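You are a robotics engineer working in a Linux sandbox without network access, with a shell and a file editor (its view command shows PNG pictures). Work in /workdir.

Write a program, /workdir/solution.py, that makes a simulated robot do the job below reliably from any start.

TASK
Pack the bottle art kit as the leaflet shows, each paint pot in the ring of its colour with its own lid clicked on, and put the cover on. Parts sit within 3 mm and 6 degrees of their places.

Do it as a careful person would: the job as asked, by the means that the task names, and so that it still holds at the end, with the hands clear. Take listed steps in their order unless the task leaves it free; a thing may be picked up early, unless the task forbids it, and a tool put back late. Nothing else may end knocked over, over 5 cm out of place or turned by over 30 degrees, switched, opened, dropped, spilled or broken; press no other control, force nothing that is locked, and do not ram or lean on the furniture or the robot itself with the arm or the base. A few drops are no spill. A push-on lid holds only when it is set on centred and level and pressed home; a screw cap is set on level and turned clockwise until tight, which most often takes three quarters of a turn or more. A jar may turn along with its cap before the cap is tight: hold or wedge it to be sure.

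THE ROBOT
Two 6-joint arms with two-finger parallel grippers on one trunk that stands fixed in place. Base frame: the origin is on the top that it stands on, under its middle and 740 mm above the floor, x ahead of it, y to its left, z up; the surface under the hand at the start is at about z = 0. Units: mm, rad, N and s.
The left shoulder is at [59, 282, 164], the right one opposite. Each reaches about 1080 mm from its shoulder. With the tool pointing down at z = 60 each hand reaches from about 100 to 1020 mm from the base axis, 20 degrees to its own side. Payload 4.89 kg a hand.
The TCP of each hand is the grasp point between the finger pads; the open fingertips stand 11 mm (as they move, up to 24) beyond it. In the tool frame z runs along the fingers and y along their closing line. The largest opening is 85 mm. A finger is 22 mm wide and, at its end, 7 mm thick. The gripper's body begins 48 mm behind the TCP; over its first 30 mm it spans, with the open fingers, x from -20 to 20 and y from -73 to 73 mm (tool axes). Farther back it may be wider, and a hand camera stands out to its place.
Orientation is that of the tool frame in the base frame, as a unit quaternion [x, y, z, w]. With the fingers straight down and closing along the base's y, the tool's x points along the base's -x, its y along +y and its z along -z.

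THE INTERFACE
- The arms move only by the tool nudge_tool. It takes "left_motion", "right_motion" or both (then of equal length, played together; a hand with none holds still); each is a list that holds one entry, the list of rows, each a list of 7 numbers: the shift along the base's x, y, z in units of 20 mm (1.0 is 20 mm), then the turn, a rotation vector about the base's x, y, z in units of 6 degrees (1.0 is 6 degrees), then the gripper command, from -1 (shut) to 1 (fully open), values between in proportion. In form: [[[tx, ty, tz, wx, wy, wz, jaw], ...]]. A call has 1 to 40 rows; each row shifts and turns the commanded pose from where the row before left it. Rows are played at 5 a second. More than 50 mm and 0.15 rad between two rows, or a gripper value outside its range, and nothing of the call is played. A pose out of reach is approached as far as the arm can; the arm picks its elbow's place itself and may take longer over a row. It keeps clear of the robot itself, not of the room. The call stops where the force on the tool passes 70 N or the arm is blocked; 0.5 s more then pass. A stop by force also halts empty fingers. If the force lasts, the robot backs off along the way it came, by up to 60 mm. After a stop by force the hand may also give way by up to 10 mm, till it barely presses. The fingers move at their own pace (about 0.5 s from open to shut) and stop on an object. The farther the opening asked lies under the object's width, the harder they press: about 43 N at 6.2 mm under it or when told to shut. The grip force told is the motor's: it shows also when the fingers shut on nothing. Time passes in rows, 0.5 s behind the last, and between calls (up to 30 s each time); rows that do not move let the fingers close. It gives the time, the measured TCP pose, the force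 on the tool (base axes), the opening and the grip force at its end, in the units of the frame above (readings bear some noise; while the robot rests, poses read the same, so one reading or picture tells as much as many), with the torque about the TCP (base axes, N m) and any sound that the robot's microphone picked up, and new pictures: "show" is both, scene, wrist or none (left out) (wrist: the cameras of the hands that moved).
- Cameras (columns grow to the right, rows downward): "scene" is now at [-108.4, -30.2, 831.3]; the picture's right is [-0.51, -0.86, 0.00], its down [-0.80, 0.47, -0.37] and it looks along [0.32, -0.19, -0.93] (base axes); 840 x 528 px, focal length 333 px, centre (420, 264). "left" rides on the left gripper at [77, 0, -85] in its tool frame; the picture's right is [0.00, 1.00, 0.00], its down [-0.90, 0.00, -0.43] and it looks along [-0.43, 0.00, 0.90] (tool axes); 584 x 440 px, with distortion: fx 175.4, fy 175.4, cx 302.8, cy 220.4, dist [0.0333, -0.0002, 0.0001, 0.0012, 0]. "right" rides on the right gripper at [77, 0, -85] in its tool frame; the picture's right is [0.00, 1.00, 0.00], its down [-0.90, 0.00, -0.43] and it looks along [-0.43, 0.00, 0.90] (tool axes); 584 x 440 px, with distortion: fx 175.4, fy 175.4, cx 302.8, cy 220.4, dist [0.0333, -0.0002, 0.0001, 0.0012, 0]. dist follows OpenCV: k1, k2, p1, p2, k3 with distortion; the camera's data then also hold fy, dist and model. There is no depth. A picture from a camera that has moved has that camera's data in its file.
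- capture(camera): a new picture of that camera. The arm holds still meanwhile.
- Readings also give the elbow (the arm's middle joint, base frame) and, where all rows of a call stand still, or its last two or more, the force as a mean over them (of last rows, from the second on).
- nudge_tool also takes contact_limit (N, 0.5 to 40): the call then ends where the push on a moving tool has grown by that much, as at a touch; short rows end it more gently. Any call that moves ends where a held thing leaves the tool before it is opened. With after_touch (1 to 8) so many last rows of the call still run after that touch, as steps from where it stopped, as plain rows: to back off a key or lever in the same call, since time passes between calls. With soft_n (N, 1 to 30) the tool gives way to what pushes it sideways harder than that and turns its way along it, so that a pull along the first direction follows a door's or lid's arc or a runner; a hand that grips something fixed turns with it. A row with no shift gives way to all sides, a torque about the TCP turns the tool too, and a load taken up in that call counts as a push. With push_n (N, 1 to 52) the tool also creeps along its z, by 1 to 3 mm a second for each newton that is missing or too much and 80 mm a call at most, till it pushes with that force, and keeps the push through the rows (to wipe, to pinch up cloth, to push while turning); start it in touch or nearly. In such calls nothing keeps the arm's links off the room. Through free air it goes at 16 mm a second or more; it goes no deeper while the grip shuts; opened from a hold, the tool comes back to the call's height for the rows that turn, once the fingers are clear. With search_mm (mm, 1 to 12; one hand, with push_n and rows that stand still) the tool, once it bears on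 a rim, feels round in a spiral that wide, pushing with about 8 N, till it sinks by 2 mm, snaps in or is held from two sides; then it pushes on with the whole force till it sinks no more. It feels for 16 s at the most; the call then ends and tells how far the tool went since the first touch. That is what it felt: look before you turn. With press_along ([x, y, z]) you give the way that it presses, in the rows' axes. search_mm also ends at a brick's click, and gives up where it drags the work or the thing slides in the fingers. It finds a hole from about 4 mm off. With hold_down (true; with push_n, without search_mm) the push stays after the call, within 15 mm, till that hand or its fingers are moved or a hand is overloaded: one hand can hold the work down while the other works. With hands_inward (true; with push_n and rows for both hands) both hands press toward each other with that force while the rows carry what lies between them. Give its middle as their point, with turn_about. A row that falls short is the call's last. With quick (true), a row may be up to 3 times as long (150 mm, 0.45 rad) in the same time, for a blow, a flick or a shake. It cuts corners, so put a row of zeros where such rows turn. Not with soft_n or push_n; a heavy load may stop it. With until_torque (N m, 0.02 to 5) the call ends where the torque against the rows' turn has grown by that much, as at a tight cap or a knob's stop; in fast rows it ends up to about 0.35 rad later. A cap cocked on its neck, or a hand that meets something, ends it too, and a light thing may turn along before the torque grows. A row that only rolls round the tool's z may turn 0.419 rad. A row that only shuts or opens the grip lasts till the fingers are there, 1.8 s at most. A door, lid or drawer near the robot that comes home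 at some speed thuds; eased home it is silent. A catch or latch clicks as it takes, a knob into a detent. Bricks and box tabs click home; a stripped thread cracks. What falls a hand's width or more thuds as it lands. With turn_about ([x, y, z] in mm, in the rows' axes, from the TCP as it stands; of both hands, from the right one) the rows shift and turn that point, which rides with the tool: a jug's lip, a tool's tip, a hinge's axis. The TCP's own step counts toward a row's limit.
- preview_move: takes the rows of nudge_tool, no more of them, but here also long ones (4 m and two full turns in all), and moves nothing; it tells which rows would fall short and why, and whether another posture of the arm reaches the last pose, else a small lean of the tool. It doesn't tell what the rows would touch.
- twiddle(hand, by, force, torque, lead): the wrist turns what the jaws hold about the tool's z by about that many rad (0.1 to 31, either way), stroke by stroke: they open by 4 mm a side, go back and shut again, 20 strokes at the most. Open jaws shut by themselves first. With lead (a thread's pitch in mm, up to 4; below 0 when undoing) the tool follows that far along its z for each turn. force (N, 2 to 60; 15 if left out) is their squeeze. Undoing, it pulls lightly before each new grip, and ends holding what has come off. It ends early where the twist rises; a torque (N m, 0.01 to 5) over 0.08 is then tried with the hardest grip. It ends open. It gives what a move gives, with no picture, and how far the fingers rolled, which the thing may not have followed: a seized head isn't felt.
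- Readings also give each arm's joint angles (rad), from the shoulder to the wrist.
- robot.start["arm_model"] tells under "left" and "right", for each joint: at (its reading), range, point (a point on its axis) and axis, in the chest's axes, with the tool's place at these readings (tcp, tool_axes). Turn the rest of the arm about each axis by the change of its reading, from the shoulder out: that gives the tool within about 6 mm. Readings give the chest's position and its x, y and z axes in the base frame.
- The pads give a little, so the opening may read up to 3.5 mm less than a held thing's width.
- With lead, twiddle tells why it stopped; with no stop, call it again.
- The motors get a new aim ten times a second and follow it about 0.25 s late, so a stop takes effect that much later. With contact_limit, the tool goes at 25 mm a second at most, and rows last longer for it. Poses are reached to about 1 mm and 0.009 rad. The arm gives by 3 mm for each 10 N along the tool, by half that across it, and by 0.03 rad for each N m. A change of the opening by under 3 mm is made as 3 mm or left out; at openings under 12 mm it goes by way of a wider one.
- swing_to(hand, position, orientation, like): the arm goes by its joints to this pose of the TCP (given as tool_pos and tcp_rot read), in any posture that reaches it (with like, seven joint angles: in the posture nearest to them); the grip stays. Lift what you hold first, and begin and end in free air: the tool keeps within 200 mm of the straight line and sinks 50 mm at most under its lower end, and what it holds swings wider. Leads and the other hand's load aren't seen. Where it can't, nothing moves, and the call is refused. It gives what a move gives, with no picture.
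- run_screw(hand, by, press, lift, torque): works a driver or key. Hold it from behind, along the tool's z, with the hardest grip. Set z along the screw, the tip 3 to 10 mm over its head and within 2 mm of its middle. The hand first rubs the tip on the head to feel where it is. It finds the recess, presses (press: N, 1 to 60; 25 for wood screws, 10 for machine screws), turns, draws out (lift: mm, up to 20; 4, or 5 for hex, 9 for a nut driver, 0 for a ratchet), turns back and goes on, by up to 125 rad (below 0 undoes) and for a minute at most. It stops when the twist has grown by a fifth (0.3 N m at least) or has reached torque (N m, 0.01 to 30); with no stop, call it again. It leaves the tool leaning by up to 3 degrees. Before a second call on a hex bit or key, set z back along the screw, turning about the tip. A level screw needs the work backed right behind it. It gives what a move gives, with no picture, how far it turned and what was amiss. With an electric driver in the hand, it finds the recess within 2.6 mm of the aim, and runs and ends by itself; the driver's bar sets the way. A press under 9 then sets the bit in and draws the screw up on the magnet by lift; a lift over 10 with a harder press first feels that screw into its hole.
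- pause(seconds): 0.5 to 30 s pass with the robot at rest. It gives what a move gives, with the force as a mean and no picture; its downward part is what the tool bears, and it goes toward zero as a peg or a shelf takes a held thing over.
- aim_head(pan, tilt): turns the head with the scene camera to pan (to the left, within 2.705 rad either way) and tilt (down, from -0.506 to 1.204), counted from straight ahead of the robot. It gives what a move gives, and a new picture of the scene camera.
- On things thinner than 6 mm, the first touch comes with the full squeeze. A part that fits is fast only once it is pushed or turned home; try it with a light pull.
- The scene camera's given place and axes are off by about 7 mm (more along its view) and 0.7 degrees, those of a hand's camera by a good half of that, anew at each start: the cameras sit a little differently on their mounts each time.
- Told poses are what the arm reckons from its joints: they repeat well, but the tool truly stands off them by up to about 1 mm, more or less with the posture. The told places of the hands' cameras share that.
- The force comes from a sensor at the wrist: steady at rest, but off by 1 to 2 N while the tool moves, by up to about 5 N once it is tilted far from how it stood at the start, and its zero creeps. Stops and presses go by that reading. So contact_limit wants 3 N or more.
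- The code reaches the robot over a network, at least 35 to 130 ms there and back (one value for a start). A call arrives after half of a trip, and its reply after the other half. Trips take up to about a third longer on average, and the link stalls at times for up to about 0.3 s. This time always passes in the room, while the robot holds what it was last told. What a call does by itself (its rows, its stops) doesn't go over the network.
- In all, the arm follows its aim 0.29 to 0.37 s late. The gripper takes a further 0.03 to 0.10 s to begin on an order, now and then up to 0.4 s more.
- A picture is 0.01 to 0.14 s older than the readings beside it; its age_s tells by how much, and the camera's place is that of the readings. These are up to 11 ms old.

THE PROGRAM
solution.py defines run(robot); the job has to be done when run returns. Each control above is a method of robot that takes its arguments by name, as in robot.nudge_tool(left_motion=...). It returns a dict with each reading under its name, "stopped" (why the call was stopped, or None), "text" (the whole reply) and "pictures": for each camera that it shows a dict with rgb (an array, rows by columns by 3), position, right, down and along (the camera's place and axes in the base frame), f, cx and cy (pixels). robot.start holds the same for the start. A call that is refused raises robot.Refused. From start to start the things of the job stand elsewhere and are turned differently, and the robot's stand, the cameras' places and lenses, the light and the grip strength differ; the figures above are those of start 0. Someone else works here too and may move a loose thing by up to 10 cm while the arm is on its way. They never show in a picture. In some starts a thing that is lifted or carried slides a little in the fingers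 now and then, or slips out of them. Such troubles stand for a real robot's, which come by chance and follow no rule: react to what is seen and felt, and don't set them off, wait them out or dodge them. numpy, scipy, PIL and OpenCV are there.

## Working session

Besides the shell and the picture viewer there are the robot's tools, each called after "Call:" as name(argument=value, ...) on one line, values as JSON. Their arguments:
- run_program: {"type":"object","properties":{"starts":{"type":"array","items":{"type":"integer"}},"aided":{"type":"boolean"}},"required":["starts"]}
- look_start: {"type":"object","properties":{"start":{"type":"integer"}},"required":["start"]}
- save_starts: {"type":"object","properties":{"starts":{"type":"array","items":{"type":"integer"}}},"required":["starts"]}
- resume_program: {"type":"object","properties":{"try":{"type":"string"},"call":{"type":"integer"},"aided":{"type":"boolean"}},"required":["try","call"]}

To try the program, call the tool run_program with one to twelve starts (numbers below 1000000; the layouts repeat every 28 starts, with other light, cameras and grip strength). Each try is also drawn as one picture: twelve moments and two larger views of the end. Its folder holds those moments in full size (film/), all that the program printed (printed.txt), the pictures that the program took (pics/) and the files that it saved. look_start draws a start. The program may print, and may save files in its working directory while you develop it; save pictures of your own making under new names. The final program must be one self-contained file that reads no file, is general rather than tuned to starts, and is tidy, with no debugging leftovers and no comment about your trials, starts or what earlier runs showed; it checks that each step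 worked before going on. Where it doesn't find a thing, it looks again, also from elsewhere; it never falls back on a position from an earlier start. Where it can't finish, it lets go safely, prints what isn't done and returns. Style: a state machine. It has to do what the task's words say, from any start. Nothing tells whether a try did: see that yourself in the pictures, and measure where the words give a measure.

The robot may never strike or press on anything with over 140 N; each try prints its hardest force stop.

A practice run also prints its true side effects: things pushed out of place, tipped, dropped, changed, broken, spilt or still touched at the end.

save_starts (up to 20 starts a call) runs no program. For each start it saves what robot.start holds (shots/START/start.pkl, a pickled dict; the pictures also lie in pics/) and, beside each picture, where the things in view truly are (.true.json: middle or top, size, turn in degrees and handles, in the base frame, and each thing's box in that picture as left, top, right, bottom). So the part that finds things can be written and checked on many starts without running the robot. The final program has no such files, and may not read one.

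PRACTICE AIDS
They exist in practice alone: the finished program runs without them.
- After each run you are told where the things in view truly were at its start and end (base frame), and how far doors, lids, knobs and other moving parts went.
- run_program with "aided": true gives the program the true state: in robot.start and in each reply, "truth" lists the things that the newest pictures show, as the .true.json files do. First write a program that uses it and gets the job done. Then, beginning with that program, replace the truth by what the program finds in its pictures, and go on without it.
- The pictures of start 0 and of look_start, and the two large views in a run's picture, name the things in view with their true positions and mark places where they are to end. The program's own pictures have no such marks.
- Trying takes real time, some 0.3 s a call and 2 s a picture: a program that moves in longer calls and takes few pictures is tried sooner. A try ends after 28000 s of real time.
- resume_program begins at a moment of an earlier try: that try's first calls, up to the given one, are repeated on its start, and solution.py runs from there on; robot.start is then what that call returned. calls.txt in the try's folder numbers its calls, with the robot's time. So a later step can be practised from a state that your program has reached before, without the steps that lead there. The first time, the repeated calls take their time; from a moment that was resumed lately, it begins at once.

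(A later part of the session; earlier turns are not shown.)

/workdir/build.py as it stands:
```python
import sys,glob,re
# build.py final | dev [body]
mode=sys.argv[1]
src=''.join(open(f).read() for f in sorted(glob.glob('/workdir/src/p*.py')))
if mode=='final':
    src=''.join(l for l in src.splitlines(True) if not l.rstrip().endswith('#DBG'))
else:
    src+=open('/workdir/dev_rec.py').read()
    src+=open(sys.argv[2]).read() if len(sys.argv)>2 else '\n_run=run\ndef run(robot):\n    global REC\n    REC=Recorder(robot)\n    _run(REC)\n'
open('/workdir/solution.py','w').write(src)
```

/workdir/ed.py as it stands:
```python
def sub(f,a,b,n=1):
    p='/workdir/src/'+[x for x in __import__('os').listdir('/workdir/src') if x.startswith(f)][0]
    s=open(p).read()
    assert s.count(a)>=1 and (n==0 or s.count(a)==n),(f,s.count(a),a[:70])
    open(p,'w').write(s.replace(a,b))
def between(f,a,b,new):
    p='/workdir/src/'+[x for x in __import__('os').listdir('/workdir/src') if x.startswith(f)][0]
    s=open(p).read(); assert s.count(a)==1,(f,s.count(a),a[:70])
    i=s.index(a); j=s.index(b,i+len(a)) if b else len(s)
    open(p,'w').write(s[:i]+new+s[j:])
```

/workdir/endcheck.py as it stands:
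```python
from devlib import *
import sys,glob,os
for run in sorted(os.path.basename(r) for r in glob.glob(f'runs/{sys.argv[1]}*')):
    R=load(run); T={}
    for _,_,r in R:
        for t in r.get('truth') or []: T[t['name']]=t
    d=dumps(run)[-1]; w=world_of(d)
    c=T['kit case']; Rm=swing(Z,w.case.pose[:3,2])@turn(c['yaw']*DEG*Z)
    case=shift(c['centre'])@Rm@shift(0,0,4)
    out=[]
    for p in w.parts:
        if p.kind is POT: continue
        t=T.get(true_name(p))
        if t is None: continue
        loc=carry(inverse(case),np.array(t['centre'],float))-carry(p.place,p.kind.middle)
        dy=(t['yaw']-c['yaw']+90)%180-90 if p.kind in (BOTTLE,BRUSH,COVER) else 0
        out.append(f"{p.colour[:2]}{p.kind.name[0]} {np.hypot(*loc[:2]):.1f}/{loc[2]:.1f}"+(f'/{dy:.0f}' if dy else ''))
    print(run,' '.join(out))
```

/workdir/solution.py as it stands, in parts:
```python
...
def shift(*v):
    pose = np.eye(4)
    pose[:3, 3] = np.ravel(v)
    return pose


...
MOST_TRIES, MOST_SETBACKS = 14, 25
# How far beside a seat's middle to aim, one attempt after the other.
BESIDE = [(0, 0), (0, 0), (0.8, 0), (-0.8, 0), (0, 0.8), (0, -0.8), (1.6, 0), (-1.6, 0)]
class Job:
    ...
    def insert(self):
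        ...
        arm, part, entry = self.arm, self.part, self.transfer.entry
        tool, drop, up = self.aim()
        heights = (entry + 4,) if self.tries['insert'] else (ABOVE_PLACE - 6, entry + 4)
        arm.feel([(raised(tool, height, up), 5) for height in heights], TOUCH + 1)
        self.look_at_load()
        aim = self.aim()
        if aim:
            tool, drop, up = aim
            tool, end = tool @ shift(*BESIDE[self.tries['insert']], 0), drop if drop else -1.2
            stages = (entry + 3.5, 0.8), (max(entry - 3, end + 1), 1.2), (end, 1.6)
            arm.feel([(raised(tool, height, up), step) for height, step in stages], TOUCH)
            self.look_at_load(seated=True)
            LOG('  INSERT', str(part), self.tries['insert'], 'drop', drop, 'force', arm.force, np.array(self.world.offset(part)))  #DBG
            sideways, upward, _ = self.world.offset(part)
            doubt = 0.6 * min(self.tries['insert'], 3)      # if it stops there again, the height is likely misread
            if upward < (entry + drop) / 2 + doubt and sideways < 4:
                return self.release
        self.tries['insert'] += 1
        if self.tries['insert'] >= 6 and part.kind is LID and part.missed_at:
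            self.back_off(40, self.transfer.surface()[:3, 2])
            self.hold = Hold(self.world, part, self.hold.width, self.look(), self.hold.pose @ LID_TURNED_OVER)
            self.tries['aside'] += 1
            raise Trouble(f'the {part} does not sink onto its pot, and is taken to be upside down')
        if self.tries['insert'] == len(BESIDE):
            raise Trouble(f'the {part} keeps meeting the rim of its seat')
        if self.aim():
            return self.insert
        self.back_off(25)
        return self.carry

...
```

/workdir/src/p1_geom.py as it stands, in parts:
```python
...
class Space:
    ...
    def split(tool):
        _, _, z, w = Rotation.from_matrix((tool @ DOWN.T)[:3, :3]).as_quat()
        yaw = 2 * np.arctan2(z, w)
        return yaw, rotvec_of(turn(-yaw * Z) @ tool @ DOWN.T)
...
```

Call:
run_program(starts=[1037,1065,1093,1038,1042,1046], aided=true)

```text
start 1037: the program ran to its end; ended at 652 s after 406 calls; force stops 0; side effects: none; picture: runs/042_start1037/film.png
truly, at the start (base frame, mm): kit case middle [155.0, -31.0, 25.0], turned -89.0 degrees; blue kit pot middle [259.0, 256.0, 24.0], turned 55.0 degrees; yellow kit pot middle [179.0, 126.0, 24.0], turned -7.0 degrees; green kit pot middle [241.0, 152.0, 24.0], turned -30.0 degrees; red kit pot middle [38.0, 123.0, 15.0], turned -99.0 degrees; white kit pot middle [190.0, 306.0, 24.0], turned -4.0 degrees; black kit pot middle [287.0, 112.0, 24.0], turned -90.0 degrees; practice bottle middle [450.0, 20.0, 19.0], turned -11.0 degrees; sponge dauber middle [426.0, -162.0, 29.0], turned 94.0 degrees; orange kit brush middle [222.0, -348.0, 24.0], turned -90.0 degrees; purple kit brush middle [272.0, -348.0, 24.0], turned -90.0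 degrees; clear kit cover middle [417.0, -358.0, 45.0], turned -90.0 degrees; blue kit pot lid middle [445.0, 211.0, 14.0], turned 53.0 degrees; yellow kit pot lid middle [451.0, 336.0, 14.0], turned -90.0 degrees; green kit pot lid middle [500.0, 266.0, 14.0], turned 77.0 degrees; red kit pot lid middle [466.0, -68.0, 14.0], turned -66.0 degrees
truly, at the end (base frame, mm): kit case middle [182.0, -31.0, 26.0], turned -88.0 degrees; blue kit pot middle [230.0, 67.0, 33.0], turned 102.0 degrees; green kit pot middle [234.0, -28.0, 33.0], turned -27.0 degrees; black kit pot middle [188.0, -30.0, 33.0], turned 123.0 degrees; practice bottle middle [206.0, -120.0, 33.0], turned -88.0 degrees; sponge dauber middle [212.0, -72.0, 38.0], turned -86.0 degrees; orange kit brush middle [149.0, -37.0, 40.0], turned -88.0 degrees; purple kit brush middle [122.0, -39.0, 40.0], turned -88.0 degrees; clear kit cover middle [182.0, -32.0, 54.0], turned -88.0 degrees; blue kit pot lid middle [230.0, 67.0, 46.0], turned 115.0 degrees; yellow kit pot lid middle [232.0, 19.0, 46.0], turned -26.0 degrees; green kit pot lid middle [234.0, -28.0, 46.0], turned -41.0 degrees; red kit pot lid middle [184.0, 65.0, 46.0], turned -78.0 degrees; white kit pot lid middle [185.0, 17.0, 46.0], turned 177.0 degrees; black kit pot lid middle [188.0, -30.0, 46.0], turned 106.0 degrees; kit project board middle [337.0, -78.0, 14.0], turned -90.0 degrees
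The kit is packed and covered.

start 1065: the program ran to its end; ended at 651 s after 370 calls; force stops 0; side effects: none; picture: runs/042_start1065/film.png
truly, at the start (base frame, mm): kit case middle [155.0, -31.0, 25.0], turned -89.0 degrees; blue kit pot middle [259.0, 256.0, 24.0], turned 55.0 degrees; yellow kit pot middle [179.0, 126.0, 24.0], turned -7.0 degrees; green kit pot middle [241.0, 152.0, 24.0], turned -30.0 degrees; red kit pot middle [38.0, 123.0, 15.0], turned -99.0 degrees; black kit pot middle [287.0, 112.0, 24.0], turned -90.0 degrees; practice bottle middle [450.0, 20.0, 19.0], turned -11.0 degrees; sponge dauber middle [426.0, -162.0, 29.0], turned 94.0 degrees; orange kit brush middle [222.0, -348.0, 24.0], turned -90.0 degrees; purple kit brush middle [272.0, -348.0, 24.0], turned -90.0 degrees; clear kit cover middle [417.0, -358.0, 45.0], turned -90.0 degrees; blue kit pot lid middle [445.0, 211.0, 14.0], turned 53.0 degrees; yellow kit pot lid middle [451.0, 336.0, 14.0], turned -90.0 degrees; green kit pot lid middle [500.0, 266.0, 14.0], turned 77.0 degrees; red kit pot lid middle [466.0, -68.0, 14.0], turned -66.0 degrees; white kit pot lid middle [364.0, 101.0, 14.0], turned -95.0 degrees
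truly, at the end (base frame, mm): kit case middle [182.0, -31.0, 26.0], turned -88.0 degrees; blue kit pot middle [231.0, 67.0, 33.0], turned 102.0 degrees; green kit pot middle [234.0, -28.0, 33.0], turned -28.0 degrees; black kit pot middle [187.0, -30.0, 33.0], turned 124.0 degrees; practice bottle middle [206.0, -120.0, 33.0], turned -88.0 degrees; sponge dauber middle [212.0, -72.0, 38.0], turned -84.0 degrees; orange kit brush middle [149.0, -37.0, 40.0], turned -88.0 degrees; purple kit brush middle [122.0, -36.0, 40.0], turned -88.0 degrees; clear kit cover middle [183.0, -31.0, 54.0], turned -88.0 degrees; blue kit pot lid middle [231.0, 67.0, 46.0], turned 115.0 degrees; yellow kit pot lid middle [233.0, 19.0, 46.0], turned -30.0 degrees; green kit pot lid middle [234.0, -28.0, 46.0], turned -41.0 degrees; red kit pot lid middle [184.0, 65.0, 46.0], turned 71.0 degrees; white kit pot lid middle [186.0, 18.0, 46.0], turned -122.0 degrees; black kit pot lid middle [187.0, -30.0, 46.0], turned 46.0 degrees; kit project board middle [337.0, -78.0, 14.0], turned -90.0 degrees
Setback: the fingers did not close on the red pot.
The kit is packed and covered.

start 1093: the program ran to its end; ended at 569 s after 349 calls; force stops 0; side effects: none; picture: runs/042_start1093/film.png
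truly, at the start (base frame, mm): kit case middle [155.0, -31.0, 25.0], turned -89.0 degrees; blue kit pot middle [259.0, 256.0, 24.0], turned 55.0 degrees; yellow kit pot middle [179.0, 126.0, 24.0], turned -7.0 degrees; green kit pot middle [241.0, 152.0, 24.0], turned -30.0 degrees; red kit pot middle [38.0, 123.0, 15.0], turned -99.0 degrees; white kit pot middle [190.0, 306.0, 24.0], turned -4.0 degrees; black kit pot middle [287.0, 112.0, 24.0], turned -90.0 degrees; practice bottle middle [450.0, 20.0, 19.0], turned -11.0 degrees; sponge dauber middle [426.0, -162.0, 29.0], turned 94.0 degrees; orange kit brush middle [222.0, -347.0, 24.0], turned -90.0 degrees; purple kit brush middle [272.0, -347.0, 24.0], turned -90.0 degrees; clear kit cover middle [417.0, -358.0, 45.0], turned -90.0 degrees; blue kit pot lid middle [445.0, 211.0, 14.0], turned 53.0 degrees; yellow kit pot lid middle [451.0, 336.0, 14.0], turned -90.0 degrees; green kit pot lid middle [500.0, 266.0, 14.0], turned 77.0 degrees; red kit pot lid middle [466.0, -68.0, 14.0], turned -66.0 degrees
truly, at the end (base frame, mm): kit case middle [183.0, -32.0, 26.0], turned -88.0 degrees; blue kit pot middle [231.0, 66.0, 33.0], turned 103.0 degrees; green kit pot middle [235.0, -29.0, 33.0], turned -30.0 degrees; black kit pot middle [188.0, -31.0, 33.0], turned 122.0 degrees; practice bottle middle [207.0, -121.0, 33.0], turned -88.0 degrees; sponge dauber middle [212.0, -72.0, 38.0], turned -84.0 degrees; orange kit brush middle [149.0, -37.0, 40.0], turned -88.0 degrees; purple kit brush middle [122.0, -38.0, 40.0], turned -88.0 degrees; clear kit cover middle [183.0, -31.0, 54.0], turned -88.0 degrees; blue kit pot lid middle [231.0, 66.0, 46.0], turned 116.0 degrees; yellow kit pot lid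 middle [233.0, 19.0, 46.0], turned -30.0 degrees; green kit pot lid middle [235.0, -29.0, 46.0], turned -45.0 degrees; red kit pot lid middle [185.0, 64.0, 46.0], turned 71.0 degrees; white kit pot lid middle [185.0, 17.0, 46.0], turned -122.0 degrees; black kit pot lid middle [188.0, -31.0, 46.0], turned 45.0 degrees; kit project board middle [337.0, -78.0, 14.0], turned -90.0 degrees
The kit is packed and covered.

start 1038: the program ran to its end; ended at 583 s after 345 calls; force stops 0; side effects: none; picture: runs/042_start1038/film.png
truly, at the start (base frame, mm): kit case middle [262.0, -128.0, 26.0], turned -90.0 degrees; blue kit pot middle [332.0, 113.0, 24.0], turned -46.0 degrees; yellow kit pot middle [179.0, 58.0, 24.0], turned -113.0 degrees; green kit pot middle [285.0, 245.0, 24.0], turned -173.0 degrees; red kit pot middle [194.0, 283.0, 24.0], turned 140.0 degrees; white kit pot middle [83.0, 163.0, 15.0], turned 161.0 degrees; black kit pot middle [114.0, -47.0, 15.0], turned 25.0 degrees; practice bottle middle [449.0, 68.0, 19.0], turned 88.0 degrees; sponge dauber middle [382.0, -194.0, 29.0], turned 163.0 degrees; orange kit brush middle [222.0, -398.0, 24.0], turned -90.0 degrees; purple kit brush middle [272.0, -398.0, 24.0], turned -90.0 degrees; clear kit cover middle [373.0, -406.0, 45.0], turned 89.0 degrees; blue kit pot lid middle [418.0, 267.0, 14.0], turned -135.0 degrees; yellow kit pot lid middle [441.0, -84.0, 14.0], turned -25.0 degrees; green kit pot lid middle [372.0, 176.0, 14.0], turned -20.0 degrees; red kit pot lid middle [496.0, 175.0, 14.0], turned 163.0 degrees
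truly, at the end (base frame, mm): kit case middle [263.0, -128.0, 26.0], turned -90.0 degrees; blue kit pot middle [315.0, -32.0, 33.0], turned 1.0 degrees; green kit pot middle [314.0, -126.0, 33.0], turned -172.0 degrees; practice bottle middle [283.0, -217.0, 33.0], turned -90.0 degrees; sponge dauber middle [291.0, -169.0, 38.0], turned -32.0 degrees; orange kit brush middle [228.0, -132.0, 40.0], turned -90.0 degrees; purple kit brush middle [202.0, -133.0, 40.0], turned -90.0 degrees; clear kit cover middle [263.0, -128.0, 54.0], turned -90.0 degrees; blue kit pot lid middle [315.0, -32.0, 46.0], turned -45.0 degrees; yellow kit pot lid middle [315.0, -79.0, 46.0], turned -10.0 degrees; green kit pot lid middle [314.0, -126.0, 46.0], turned -156.0 degrees; red kit pot lid middle [268.0, -32.0, 46.0], turned 117.0 degrees; white kit pot lid middle [268.0, -79.0, 46.0], turned -59.0 degrees; black kit pot lid middle [268.0, -126.0, 46.0], turned -96.0 degrees; kit project board middle [337.0, -128.0, 14.0], turned -90.0 degrees; art kit leaflet middle [611.0, -140.0, 133.0], turned -90.0 degrees
The kit is packed and covered.

start 1042: the program ran to its end; ended at 601 s after 352 calls; force stops 0; side effects: none; picture: runs/042_start1042/film.png
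truly, at the start (base frame, mm): kit case middle [127.0, -168.0, 24.0], turned -2.0 degrees; blue kit pot middle [234.0, 203.0, 24.0], turned -49.0 degrees; yellow kit pot middle [187.0, 144.0, 24.0], turned -173.0 degrees; green kit pot middle [331.0, 35.0, 24.0], turned 154.0 degrees; red kit pot middle [176.0, 219.0, 24.0], turned 43.0 degrees; white kit pot middle [170.0, 324.0, 24.0], turned -66.0 degrees; black kit pot middle [328.0, 101.0, 24.0], turned 36.0 degrees; practice bottle middle [341.0, -46.0, 19.0], turned 66.0 degrees; sponge dauber middle [440.0, -167.0, 29.0], turned -150.0 degrees; orange kit brush middle [204.0, -344.0, 24.0], turned -91.0 degrees; purple kit brush middle [254.0, -346.0, 24.0], turned -91.0 degrees; clear kit cover middle [370.0, -369.0, 45.0], turned -83.0 degrees; blue kit pot lid middle [442.0, 218.0, 14.0], turned 179.0 degrees; yellow kit pot lid middle [499.0, 231.0, 14.0], turned -100.0 degrees; green kit pot lid middle [448.0, 292.0, 14.0], turned -58.0 degrees; red kit pot lid middle [356.0, 186.0, 14.0], turned 118.0 degrees
truly, at the end (base frame, mm): kit case middle [127.0, -167.0, 24.0], turned -2.0 degrees; green kit pot middle [128.0, -115.0, 31.0], turned -101.0 degrees; practice bottle middle [217.0, -149.0, 37.0], turned -2.0 degrees; sponge dauber middle [170.0, -140.0, 39.0], turned 44.0 degrees; orange kit brush middle [129.0, -201.0, 39.0], turned -1.0 degrees; purple kit brush middle [129.0, -227.0, 39.0], turned -1.0 degrees; clear kit cover middle [126.0, -168.0, 52.0], turned -1.0 degrees; blue kit pot lid middle [33.0, -113.0, 38.0], turned -107.0 degrees; yellow kit pot lid middle [80.0, -114.0, 41.0], turned -25.0 degrees; green kit pot lid middle [127.0, -115.0, 44.0], turned -165.0 degrees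; red kit pot lid middle [32.0, -161.0, 38.0], turned 87.0 degrees; white kit pot lid middle [79.0, -160.0, 41.0], turned -61.0 degrees; black kit pot lid middle [126.0, -161.0, 44.0], turned 8.0 degrees; kit project board middle [326.0, -78.0, 14.0], turned -91.0 degrees
The kit is packed and covered.

start 1046: the program ran to its end; ended at 625 s after 347 calls; force stops 0; side effects: none; picture: runs/042_start1046/film.png
truly, at the start (base frame, mm): kit case middle [225.0, -113.0, 26.0], turned 173.0 degrees; blue kit pot middle [251.0, 303.0, 24.0], turned -113.0 degrees; yellow kit pot middle [221.0, 152.0, 24.0], turned 105.0 degrees; green kit pot middle [307.0, 229.0, 24.0], turned 8.0 degrees; red kit pot middle [170.0, 98.0, 24.0], turned -130.0 degrees; white kit pot middle [76.0, 65.0, 15.0], turned -33.0 degrees; black kit pot middle [341.0, 38.0, 24.0], turned -167.0 degrees; practice bottle middle [432.0, -43.0, 19.0], turned -138.0 degrees; sponge dauber middle [419.0, -184.0, 29.0], turned 26.0 degrees; orange kit brush middle [222.0, -348.0, 24.0], turned -90.0 degrees; purple kit brush middle [272.0, -348.0, 24.0], turned -90.0 degrees; clear kit cover middle [480.0, -451.0, 42.0], turned -155.0 degrees; blue kit pot lid middle [516.0, 175.0, 11.0], turned 104.0 degrees; yellow kit pot lid middle [394.0, 321.0, 14.0], turned -41.0 degrees; green kit pot lid middle [457.0, 330.0, 14.0], turned -39.0 degrees; red kit pot lid middle [397.0, 60.0, 14.0], turned 98.0 degrees
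truly, at the end (base frame, mm): kit case middle [225.0, -113.0, 26.0], turned 173.0 degrees; green kit pot middle [220.0, -163.0, 33.0], turned -104.0 degrees; black kit pot middle [226.0, -118.0, 33.0], turned -23.0 degrees; practice bottle middle [134.0, -122.0, 33.0], turned 173.0 degrees; sponge dauber middle [181.0, -135.0, 38.0], turned 169.0 degrees; orange kit brush middle [226.0, -78.0, 40.0], turned 173.0 degrees; purple kit brush middle [228.0, -52.0, 40.0], turned 173.0 degrees; clear kit cover middle [226.0, -113.0, 54.0], turned 173.0 degrees; blue kit pot lid middle [314.0, -175.0, 46.0], turned 114.0 degrees; yellow kit pot lid middle [268.0, -170.0, 46.0], turned 12.0 degrees; green kit pot lid middle [220.0, -163.0, 46.0], turned 149.0 degrees; red kit pot lid middle [320.0, -129.0, 46.0], turned 46.0 degrees; white kit pot lid middle [273.0, -123.0, 46.0], turned 98.0 degrees; black kit pot lid middle [226.0, -118.0, 46.0], turned -22.0 degrees; kit project board middle [337.0, -78.0, 14.0], turned -90.0 degrees; art kit leaflet middle [609.0, -78.0, 133.0], turned -90.0 degrees
The kit is packed and covered.
```

```bash
cd /workdir && python3 endcheck.py 042; grep INSERT runs/042_start1037/log.txt | cut -c1-110; grep -h "SETBACK" runs/042_*/log.txt; grep -E "CHOOSE purple|check" runs/042_start1037/log.txt | tail -7 | cut -c1-220; grep audit runs/042_start1037/log.txt | cut -c1-200
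```

```text
042_start1037 grl 1.1/-0.3 yel 0.7/-0.3 bll 1.3/-0.3 rel 0.9/-0.3 spd 0.5/0.0 whb 0.2/0.5 pub 0.9/-0.7 orb 0.8/-0.7 clc 1.0/0.0
042_start1038 grl 1.0/-0.2 yel 1.3/-0.1 bll 1.3/0.0 rel 1.0/-0.1 spd 1.0/-0.0 whb 1.4/0.4 pub 1.0/-0.9 orb 1.4/-0.8 clc 0.1/-0.0
042_start1042 grl 1.0/-0.2 yel 0.4/-0.4 bll 0.4/-0.5 rel 2.5/-0.6 spd 1.0/0.4 whb 0.1/1.1 pub 0.1/0.0/1 orb 0.9/0.1/1 clc 1.3/0.0/1
042_start1046 grl 0.8/-0.1 yel 1.5/0.2 bll 0.9/0.4 rel 1.4/0.2 spd 1.3/-0.1 whb 1.2/0.1 pub 1.1/-1.0 orb 1.9/-0.9 clc 0.9/0.0
042_start1065 grl 1.1/-0.4 yel 1.8/-0.3 bll 1.9/-0.2 whl 1.1/-0.2 rel 0.9/-0.1 spd 0.6/-0.2 whb 0.2/0.3 pub 2.1/-0.5 orb 0.9/-0.6 clc 1.1/-0.0
042_start1093 grl 1.1/-0.4 yel 1.4/-0.3 bll 1.3/-0.3 rel 0.9/-0.2 spd 1.1/-0.1 whb 0.2/0.3 pub 1.6/-0.6 orb 1.2/-0.6 clc 1.0/0.0
  INSERT green pot 0 drop 1.76 force [-0.3, 0.2, 2.0] [0.13, 2.34, 0.2]
  INSERT yellow pot 0 drop 1.58 force [0.0, 0.4, 0.6] [0.01, 2.37, 0.17]
  INSERT blue pot 0 drop 1.72 force [0.1, 0.2, 0.3] [0.58, 2.47, 0.27]
  INSERT green lid 0 drop 0.0 force [0.0, 0.8, 0.9] [0.24, 1.75, 0.03]
  INSERT yellow lid 0 drop 0.0 force [0.3, 0.1, 1.2] [0.52, 2.76, 0.1]
  INSERT blue lid 0 drop 0.0 force [0.5, 0.4, 1.1] [0.5, 2.26, 0.29]
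  INSERT black pot 0 drop 1.56 force [0.2, 0.4, 3.2] [0.58, 2.43, 0.09]
  INSERT white pot 0 drop 1.99 force [1.7, 0.3, -0.6] [1.35, 12.02, 0.18]
  INSERT white pot 1 drop 1.99 force [3.1, 0.0, -1.2] [1.35, 12.02, 0.37]
  INSERT white pot 2 drop 1.99 force [0.3, 0.3, 0.0] [1.35, 11.87, 0.15]
  INSERT white pot 3 drop 1.99 force [0.1, 0.2, 0.7] [0.67, 13.58, 0.14]
  INSERT white pot 4 drop 1.99 force [1.2, 0.2, 0.4] [0.92, 12.52, 0.37]
  INSERT white pot 5 drop 1.99 force [1.2, 0.0, 0.6] [1.04, 12.96, 0.15]
  INSERT white pot 6 drop 1.99 force [0.1, 0.3, 0.7] [2.4, 2.9, 0.33]
  INSERT red pot 0 drop 4.0 force [-0.4, 0.2, 0.4] [0.31, 11.86, 0.22]
  INSERT red pot 1 drop 4.0 force [-0.2, 0.2, 0.5] [0.46, 11.72, 0.2]
  INSERT red pot 2 drop 4.0 force [-0.6, -0.3, 0.4] [0.74, 11.65, 0.16]
  INSERT red pot 3 drop 4.0 force [-0.5, -0.4, 0.3] [0.7, 12.83, 0.33]
  INSERT red pot 4 drop 4.0 force [-0.3, -0.1, 0.3] [0.43, 11.81, 0.2]
  INSERT red pot 5 drop 4.0 force [-0.4, 0.3, -0.2] [0.72, 11.57, 0.31]
  INSERT red pot 6 drop 4.0 force [-0.1, 0.8, 1.0] [1.51, 4.87, 0.17]
  INSERT black lid 0 drop 0.0 force [-0.8, 0.1, 1.7] [0.4, 4.28, 0.15]
  INSERT black lid 1 drop 0.0 force [0.0, 0.3, 1.8] [0.39, 4.23, 0.12]
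  INSERT black lid 2 drop 0.0 force [-0.9, 0.2, 0.8] [0.15, 4.43, 0.44]
  INSERT white lid 0 drop 0.0 force [0.6, -0.1, 1.8] [0.3, 2.34, 0.23]
  INSERT red lid 0 drop 0.0 force [0.8, -0.2, 1.9] [0.52, 2.2, 0.05]
  INSERT sponge dauber 0 drop 0.0 force [0.5, 0.0, 1.3] [0.46, 1.64, 0.05]
  INSERT white bottle 0 drop 2.5 force [0.9, 0.0, 1.2] [0.51, 5.39, 0.28]
  INSERT white bottle 1 drop 2.5 force [1.2, 0.2, 0.5] [0.54, 5.59, 0.24]
  INSERT white bottle 2 drop 2.5 force [0.5, 0.0, 1.2] [1.29, 3.82, 0.31]
  INSERT purple brush 0 drop 0.84 force [0.7, -0.6, 0.7] [0.89, 1.05, 0.37]
  INSERT orange brush 0 drop 0.0 force [0.1, -0.1, 1.6] [0.29, -0.26, 0.21]
  INSERT clear cover 0 drop 0.0 force [0.6, -0.1, -0.8] [0.59, 1.83, 0.24]
SETBACK 197 the fingers did not close on the red pot 
  check 356 True 0.96 111.53 [-0.46, 0.81, 0.96, -0.09, 0.01, -0.01] [0.94, 0.96, 0.09] T[206, -120, 33] y-88 t0 T[182, -31, 26] y-88 t0
CHOOSE purple brush 356 572 [343.98, -17.85, 1.69]
  check 371 True 1.0 66.27 [1.89, 0.44, -0.14, 0.0, -0.04, -0.19] [1.95, -0.14, 0.2] T[122, -39, 40] y-88 t9 T[182, -31, 26] y-88 t0
CHOOSE purple brush 371 596 [1.95, -0.14, 0.2]
  check 386 True 0.96 127.18 [-0.2, -0.03, -0.13, 0.0, 0.38, 0.38] [0.2, -0.13, 0.54] T[149, -37, 40] y-88 t9 T[182, -31, 26] y-88 t0
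CHOOSE purple brush 390 626 [1.61, -0.26, 0.19]
  check 405 True 0.97 103.42 [0.71, 0.01, -0.21, 0.45, -0.42, 0.07] [0.71, -0.21, 0.62] T[182, -32, 54] y-88 t0 T[182, -31, 26] y-88 t0
  audit green lid 0.8 119.28 [0.27, 0.29, -0.4, 0.13, 0.2, 0.0]
  audit yellow lid 0.76 58.43 [0.28, -0.07, 0.1, -0.1, 0.01, -0.0]
  audit blue lid 0.83 63.67 [0.3, 0.07, 0.03, -0.07, -0.19, -0.0]
  audit black lid 0.75 110.46 [-0.01, 0.15, -0.15, 0.22, 0.07, -0.0]
  audit white lid 0.95 53.34 [0.31, -0.5, -2.2, 0.1, 0.09, 0.0]
  audit red lid 0.7 56.74 [0.3, -0.19, -0.82, 0.13, -0.11, 0.0]
  audit sponge dauber 0.96 69.36 [-0.26, -0.53, 0.83, -0.04, 0.07, -0.0]
  audit white bottle 0.97 194.82 [-0.2, -0.66, 0.89, 0.29, -0.29, 0.23]
  audit purple brush 0.99 225.84 [-0.29, -0.63, -0.26, -0.0, -0.11, 0.31]
  audit orange brush 0.99 218.51 [0.55, 0.26, -0.07, -0.0, -0.15, 0.06]
```

```bash
cd /workdir && cat > t68.py <<'EOF'
import glob,re,collections,numpy as np
C=collections.defaultdict(collections.Counter)
for f in sorted(glob.glob('runs/0[2-4]*/log.txt')):
    if int(f[5:8])<26: continue
    seq=[(m[1]+' '+m[2],int(m[3])) for m in re.finditer(r'INSERT (\w+) (\w+) (\d)',open(f).read())]
    last=[a for a,b in zip(seq,seq[1:]+[('',0)]) if not(b[0]==a[0] and b[1]>a[1])]
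    for n,k in last: C[n.split()[1]][k]+=1
    bad=[(n,k) for n,k in last if k>=2]
    if bad: print(f[5:19],bad)
for k,v in C.items(): print(k,sorted(v.items()))
EOF
python3 t68.py; grep -E "calib|mount" runs/04[12]_start1037/log.txt runs/042_start1065/log.txt | cut -c1-220 | head; grep -n "def calibrate" -A48 src/p6_find.py
```

```text
027_start33/lo [('yellow lid', 5)]
027_start53/lo [('green lid', 5)]
028_start58/lo [('white bottle', 2)]
028_start62/lo [('purple brush', 2)]
029_start69/lo [('white lid', 5)]
030_start120/l [('yellow pot', 2)]
030_start122/l [('white pot', 2)]
030_start123/l [('white pot', 2), ('black lid', 2)]
031_start130/l [('white bottle', 2)]
031_start134/l [('clear cover', 5)]
034_start150/l [('white pot', 2)]
034_start151/l [('white pot', 6)]
034_start156/l [('black pot', 2)]
034_start157/l [('white pot', 7), ('white pot', 6)]
035_start151/l [('white pot', 2)]
035_start162/l [('sponge dauber', 3)]
037_start171/l [('yellow lid', 5)]
037_start172/l [('blue lid', 5)]
037_start175/l [('black lid', 5)]
037_start176/l [('black lid', 5)]
037_start177/l [('yellow lid', 5), ('black lid', 5)]
041_start1037/ [('white pot', 2), ('red pot', 2), ('red lid', 7), ('red lid', 7), ('white bottle', 2)]
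042_start1037/ [('white pot', 6), ('red pot', 6), ('black lid', 2), ('white bottle', 2)]
pot [(0, 530), (1, 6), (2, 8), (6, 4), (7, 1)]
lid [(0, 539), (1, 3), (2, 2), (5, 9), (7, 2)]
dauber [(0, 83), (1, 1), (3, 1)]
bottle [(0, 74), (1, 5), (2, 4)]
brush [(0, 164), (2, 1)]
cover [(0, 76), (5, 1)]
runs/041_start1037/log.txt:calibrated 11 [-0.33, -6.14, -5.86] [0.4, 0.05, 0.28] 1.23
runs/042_start1037/log.txt:calibrated 11 [-0.22, -6.22, -5.89] [0.38, 0.04, 0.27] 1.24
runs/042_start1065/log.txt:calibrated 11 [3.96, -2.74, -3.5] [0.39, -0.72, 0.02] 1.8
423:def calibrate(world, told, close_views, far_views):
424-    """How the camera truly sits on the hand, and the case's pose, from views of the case with the hand turned.
425-
426-    None if too few of the views show the case clearly.
427-    """
428-    guess, sights = world.case.pose, []
429-    rings = carry(guess, [(*well, 0) for well in WELLS.values()])
430-    for view, slack in [(view, 0.15) for view in close_views] + [(view, 0.8) for view in far_views]:
431-        fit = view.sees(rings).sum() >= 4 and sight_case(world, view, guess)
432-        if fit:
433-            noise = fit.covariance + np.diag(np.array([slack] * 3 + [0.1 * DEG] * 3) ** 2)
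434-            sights.append((view, fit.pose, np.linalg.cholesky(np.linalg.inv(noise)).T))
435-    if sum(view in close_views for view, _, _ in sights) < 3:
436-        return None
437-    foot = np.array([(x, y, -FOAM_TOP) for x in np.linspace(-126, 126, 9) for y in np.linspace(-81, 81, 82)])
438-    on_board = world.ground(carry(sights[0][1], foot), with_case=False) > 0
439-
440-    def misfit(change):
441-        mount, case = told @ motion(change[:6]), guess @ motion(change[6:])
442-        errors = [inverse(case) @ view.tool @ mount @ inverse(view.camera) @ pose for view, pose, _ in sights]
443-        sunk = np.percentile(carry(case, foot[on_board])[:, 2] - BOARD_TOP, 50 if tilt_of(case) < 1.2 * DEG else 0)
444-        return np.concatenate([change[:6] / ([5.0] * 3 + [0.4 * DEG] * 3), [sunk / 0.3]]
445-                              + [weigh @ np.r_[error[:3, 3], rotvec_of(error)]
446-                                 for error, (_, _, weigh) in zip(errors, sights)])
447-
448-    change = least_squares(misfit, np.zeros(12), loss='soft_l1', f_scale=2, x_scale=[1, 1, 1, DEG, DEG, DEG] * 2).x
449-    LOG('calibrated', len(sights), change[:3], change[3:6] / DEG, np.abs(misfit(change)).max())  #DBG
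450-    return told @ motion(change[:6]), guess @ motion(change[6:])
451-
452-
453-# ---------------------------------------------------------------------------
454-# Keeping track of things that have been found
455-# ---------------------------------------------------------------------------
456-def track_case(world, view, covered=False):
457-    """Brings the case's pose up to date; tells whether the view bears it out. Through the cover its edges are faint."""
458-    case, least = world.case, 0.5 if covered else 0.65
459-    fit = fit_case(world, view, case.pose, (1.5, 1.5, 1, 1, 1, 1), (2.5, 2, 1.5, 1.5))
460-    if fit.support < least + 0.15:          # it may have rocked on the board's edge, or been pushed
461-        rocked = fit_case(world, view, case.pose, (4, 4, 6, 3, 3, 3), (5, 4, 3, 3, 2.5, 2, 1.5, 1.5))
462-        for other in (rocked, sight_case(world, view, case.pose)):
463-            if other and other.support > max(fit.support + 0.05, 0.7):
464-                fit = other
465-    LOG('  case', fit.support, fit.length, (lambda d: np.r_[d[:3, 3], rotvec_of(d) / DEG])(inverse(case.pose) @ fit.pose))  #DBG
466-    if fit.support > least:
467-        world.set_case(fit.pose)
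468-    return fit.support > least
469-
470-
471-def refit(world, part, view):
```

```bash
cd /workdir && cat > e.py <<'EOF'
from ed import *
sub('p7',"""            tool, end = tool @ shift(*BESIDE[self.tries['insert']], 0), drop if drop else -1.2
""","""            beside = np.multiply(BESIDE[self.tries['insert']], 1.5 if self.tries[part, 'round'] % 2 else 1)
            tool, end = tool @ shift(*beside, 0), drop if drop else -1.2
""")
sub('p7',"""        if self.tries['insert'] == len(BESIDE):
""","""        if self.tries['insert'] == len(BESIDE):
            self.tries[part, 'round'] += 1
""")
sub('p7',"# How far beside a seat's middle to aim, one attempt after the other.","# How far beside a seat's middle to aim, one attempt after the other; every second round goes half as far again.")
EOF
python3 e.py; python3 wrap.py; rm -rf src_v7; cp -r src src_v7; python3 build.py final && python3 -c "import solution" && grep -c -E "LOG|DBG|TRUE\(" solution.py; grep -n "def insert" -A36 solution.py; md5sum solution.py; cp solution.py final_b.py
```

```text
0
2165:    def insert(self):
2166-        """Lets the part down into its seat; where it meets the rim, lifts it and tries a little beside."""
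2167-        arm, part, entry = self.arm, self.part, self.transfer.entry
2168-        tool, drop, up = self.aim()
2169-        heights = (entry + 4,) if self.tries['insert'] else (ABOVE_PLACE - 6, entry + 4)
2170-        arm.feel([(raised(tool, height, up), 5) for height in heights], TOUCH + 1)
2171-        self.look_at_load()
2172-        aim = self.aim()
2173-        if aim:
2174-            tool, drop, up = aim
2175-            beside = np.multiply(BESIDE[self.tries['insert']], 1.5 if self.tries[part, 'round'] % 2 else 1)
2176-            tool, end = tool @ shift(*beside, 0), drop if drop else -1.2
2177-            stages = (entry + 3.5, 0.8), (max(entry - 3, end + 1), 1.2), (end, 1.6)
2178-            arm.feel([(raised(tool, height, up), step) for height, step in stages], TOUCH)
2179-            self.look_at_load(seated=True)
2180-            sideways, upward, _ = self.world.offset(part)
2181-            doubt = 0.6 * min(self.tries['insert'], 3)      # if it stops there again, the height is likely misread
2182-            if upward < (entry + drop) / 2 + doubt and sideways < 4:
2183-                return self.release
2184-        self.tries['insert'] += 1
2185-        if self.tries['insert'] >= 6 and part.kind is LID and part.missed_at:
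2186-            self.back_off(40, self.transfer.surface()[:3, 2])
2187-            self.hold = Hold(self.world, part, self.hold.width, self.look(), self.hold.pose @ LID_TURNED_OVER)
2188-            self.tries['aside'] += 1
2189-            raise Trouble(f'the {part} does not sink onto its pot, and is taken to be upside down')
2190-        if self.tries['insert'] == len(BESIDE):
2191-            self.tries[part, 'round'] += 1
2192-            raise Trouble(f'the {part} keeps meeting the rim of its seat')
2193-        if self.aim():
2194-            return self.insert
2195-        self.back_off(25)
2196-        return self.carry
2197-
2198-    def set_down(self):
2199-        tool, drop, up = self.aim()
2200-        self.arm.feel([(raised(tool, drop + 10, up), 5), (raised(tool, -7, up), 1.3)], TOUCH)
2201-        if (self.arm.pose() - tool)[2, 3] > drop + 8 or not self.holding():
72a82c45ba8c49733a38dffa43ea095a  solution.py
```

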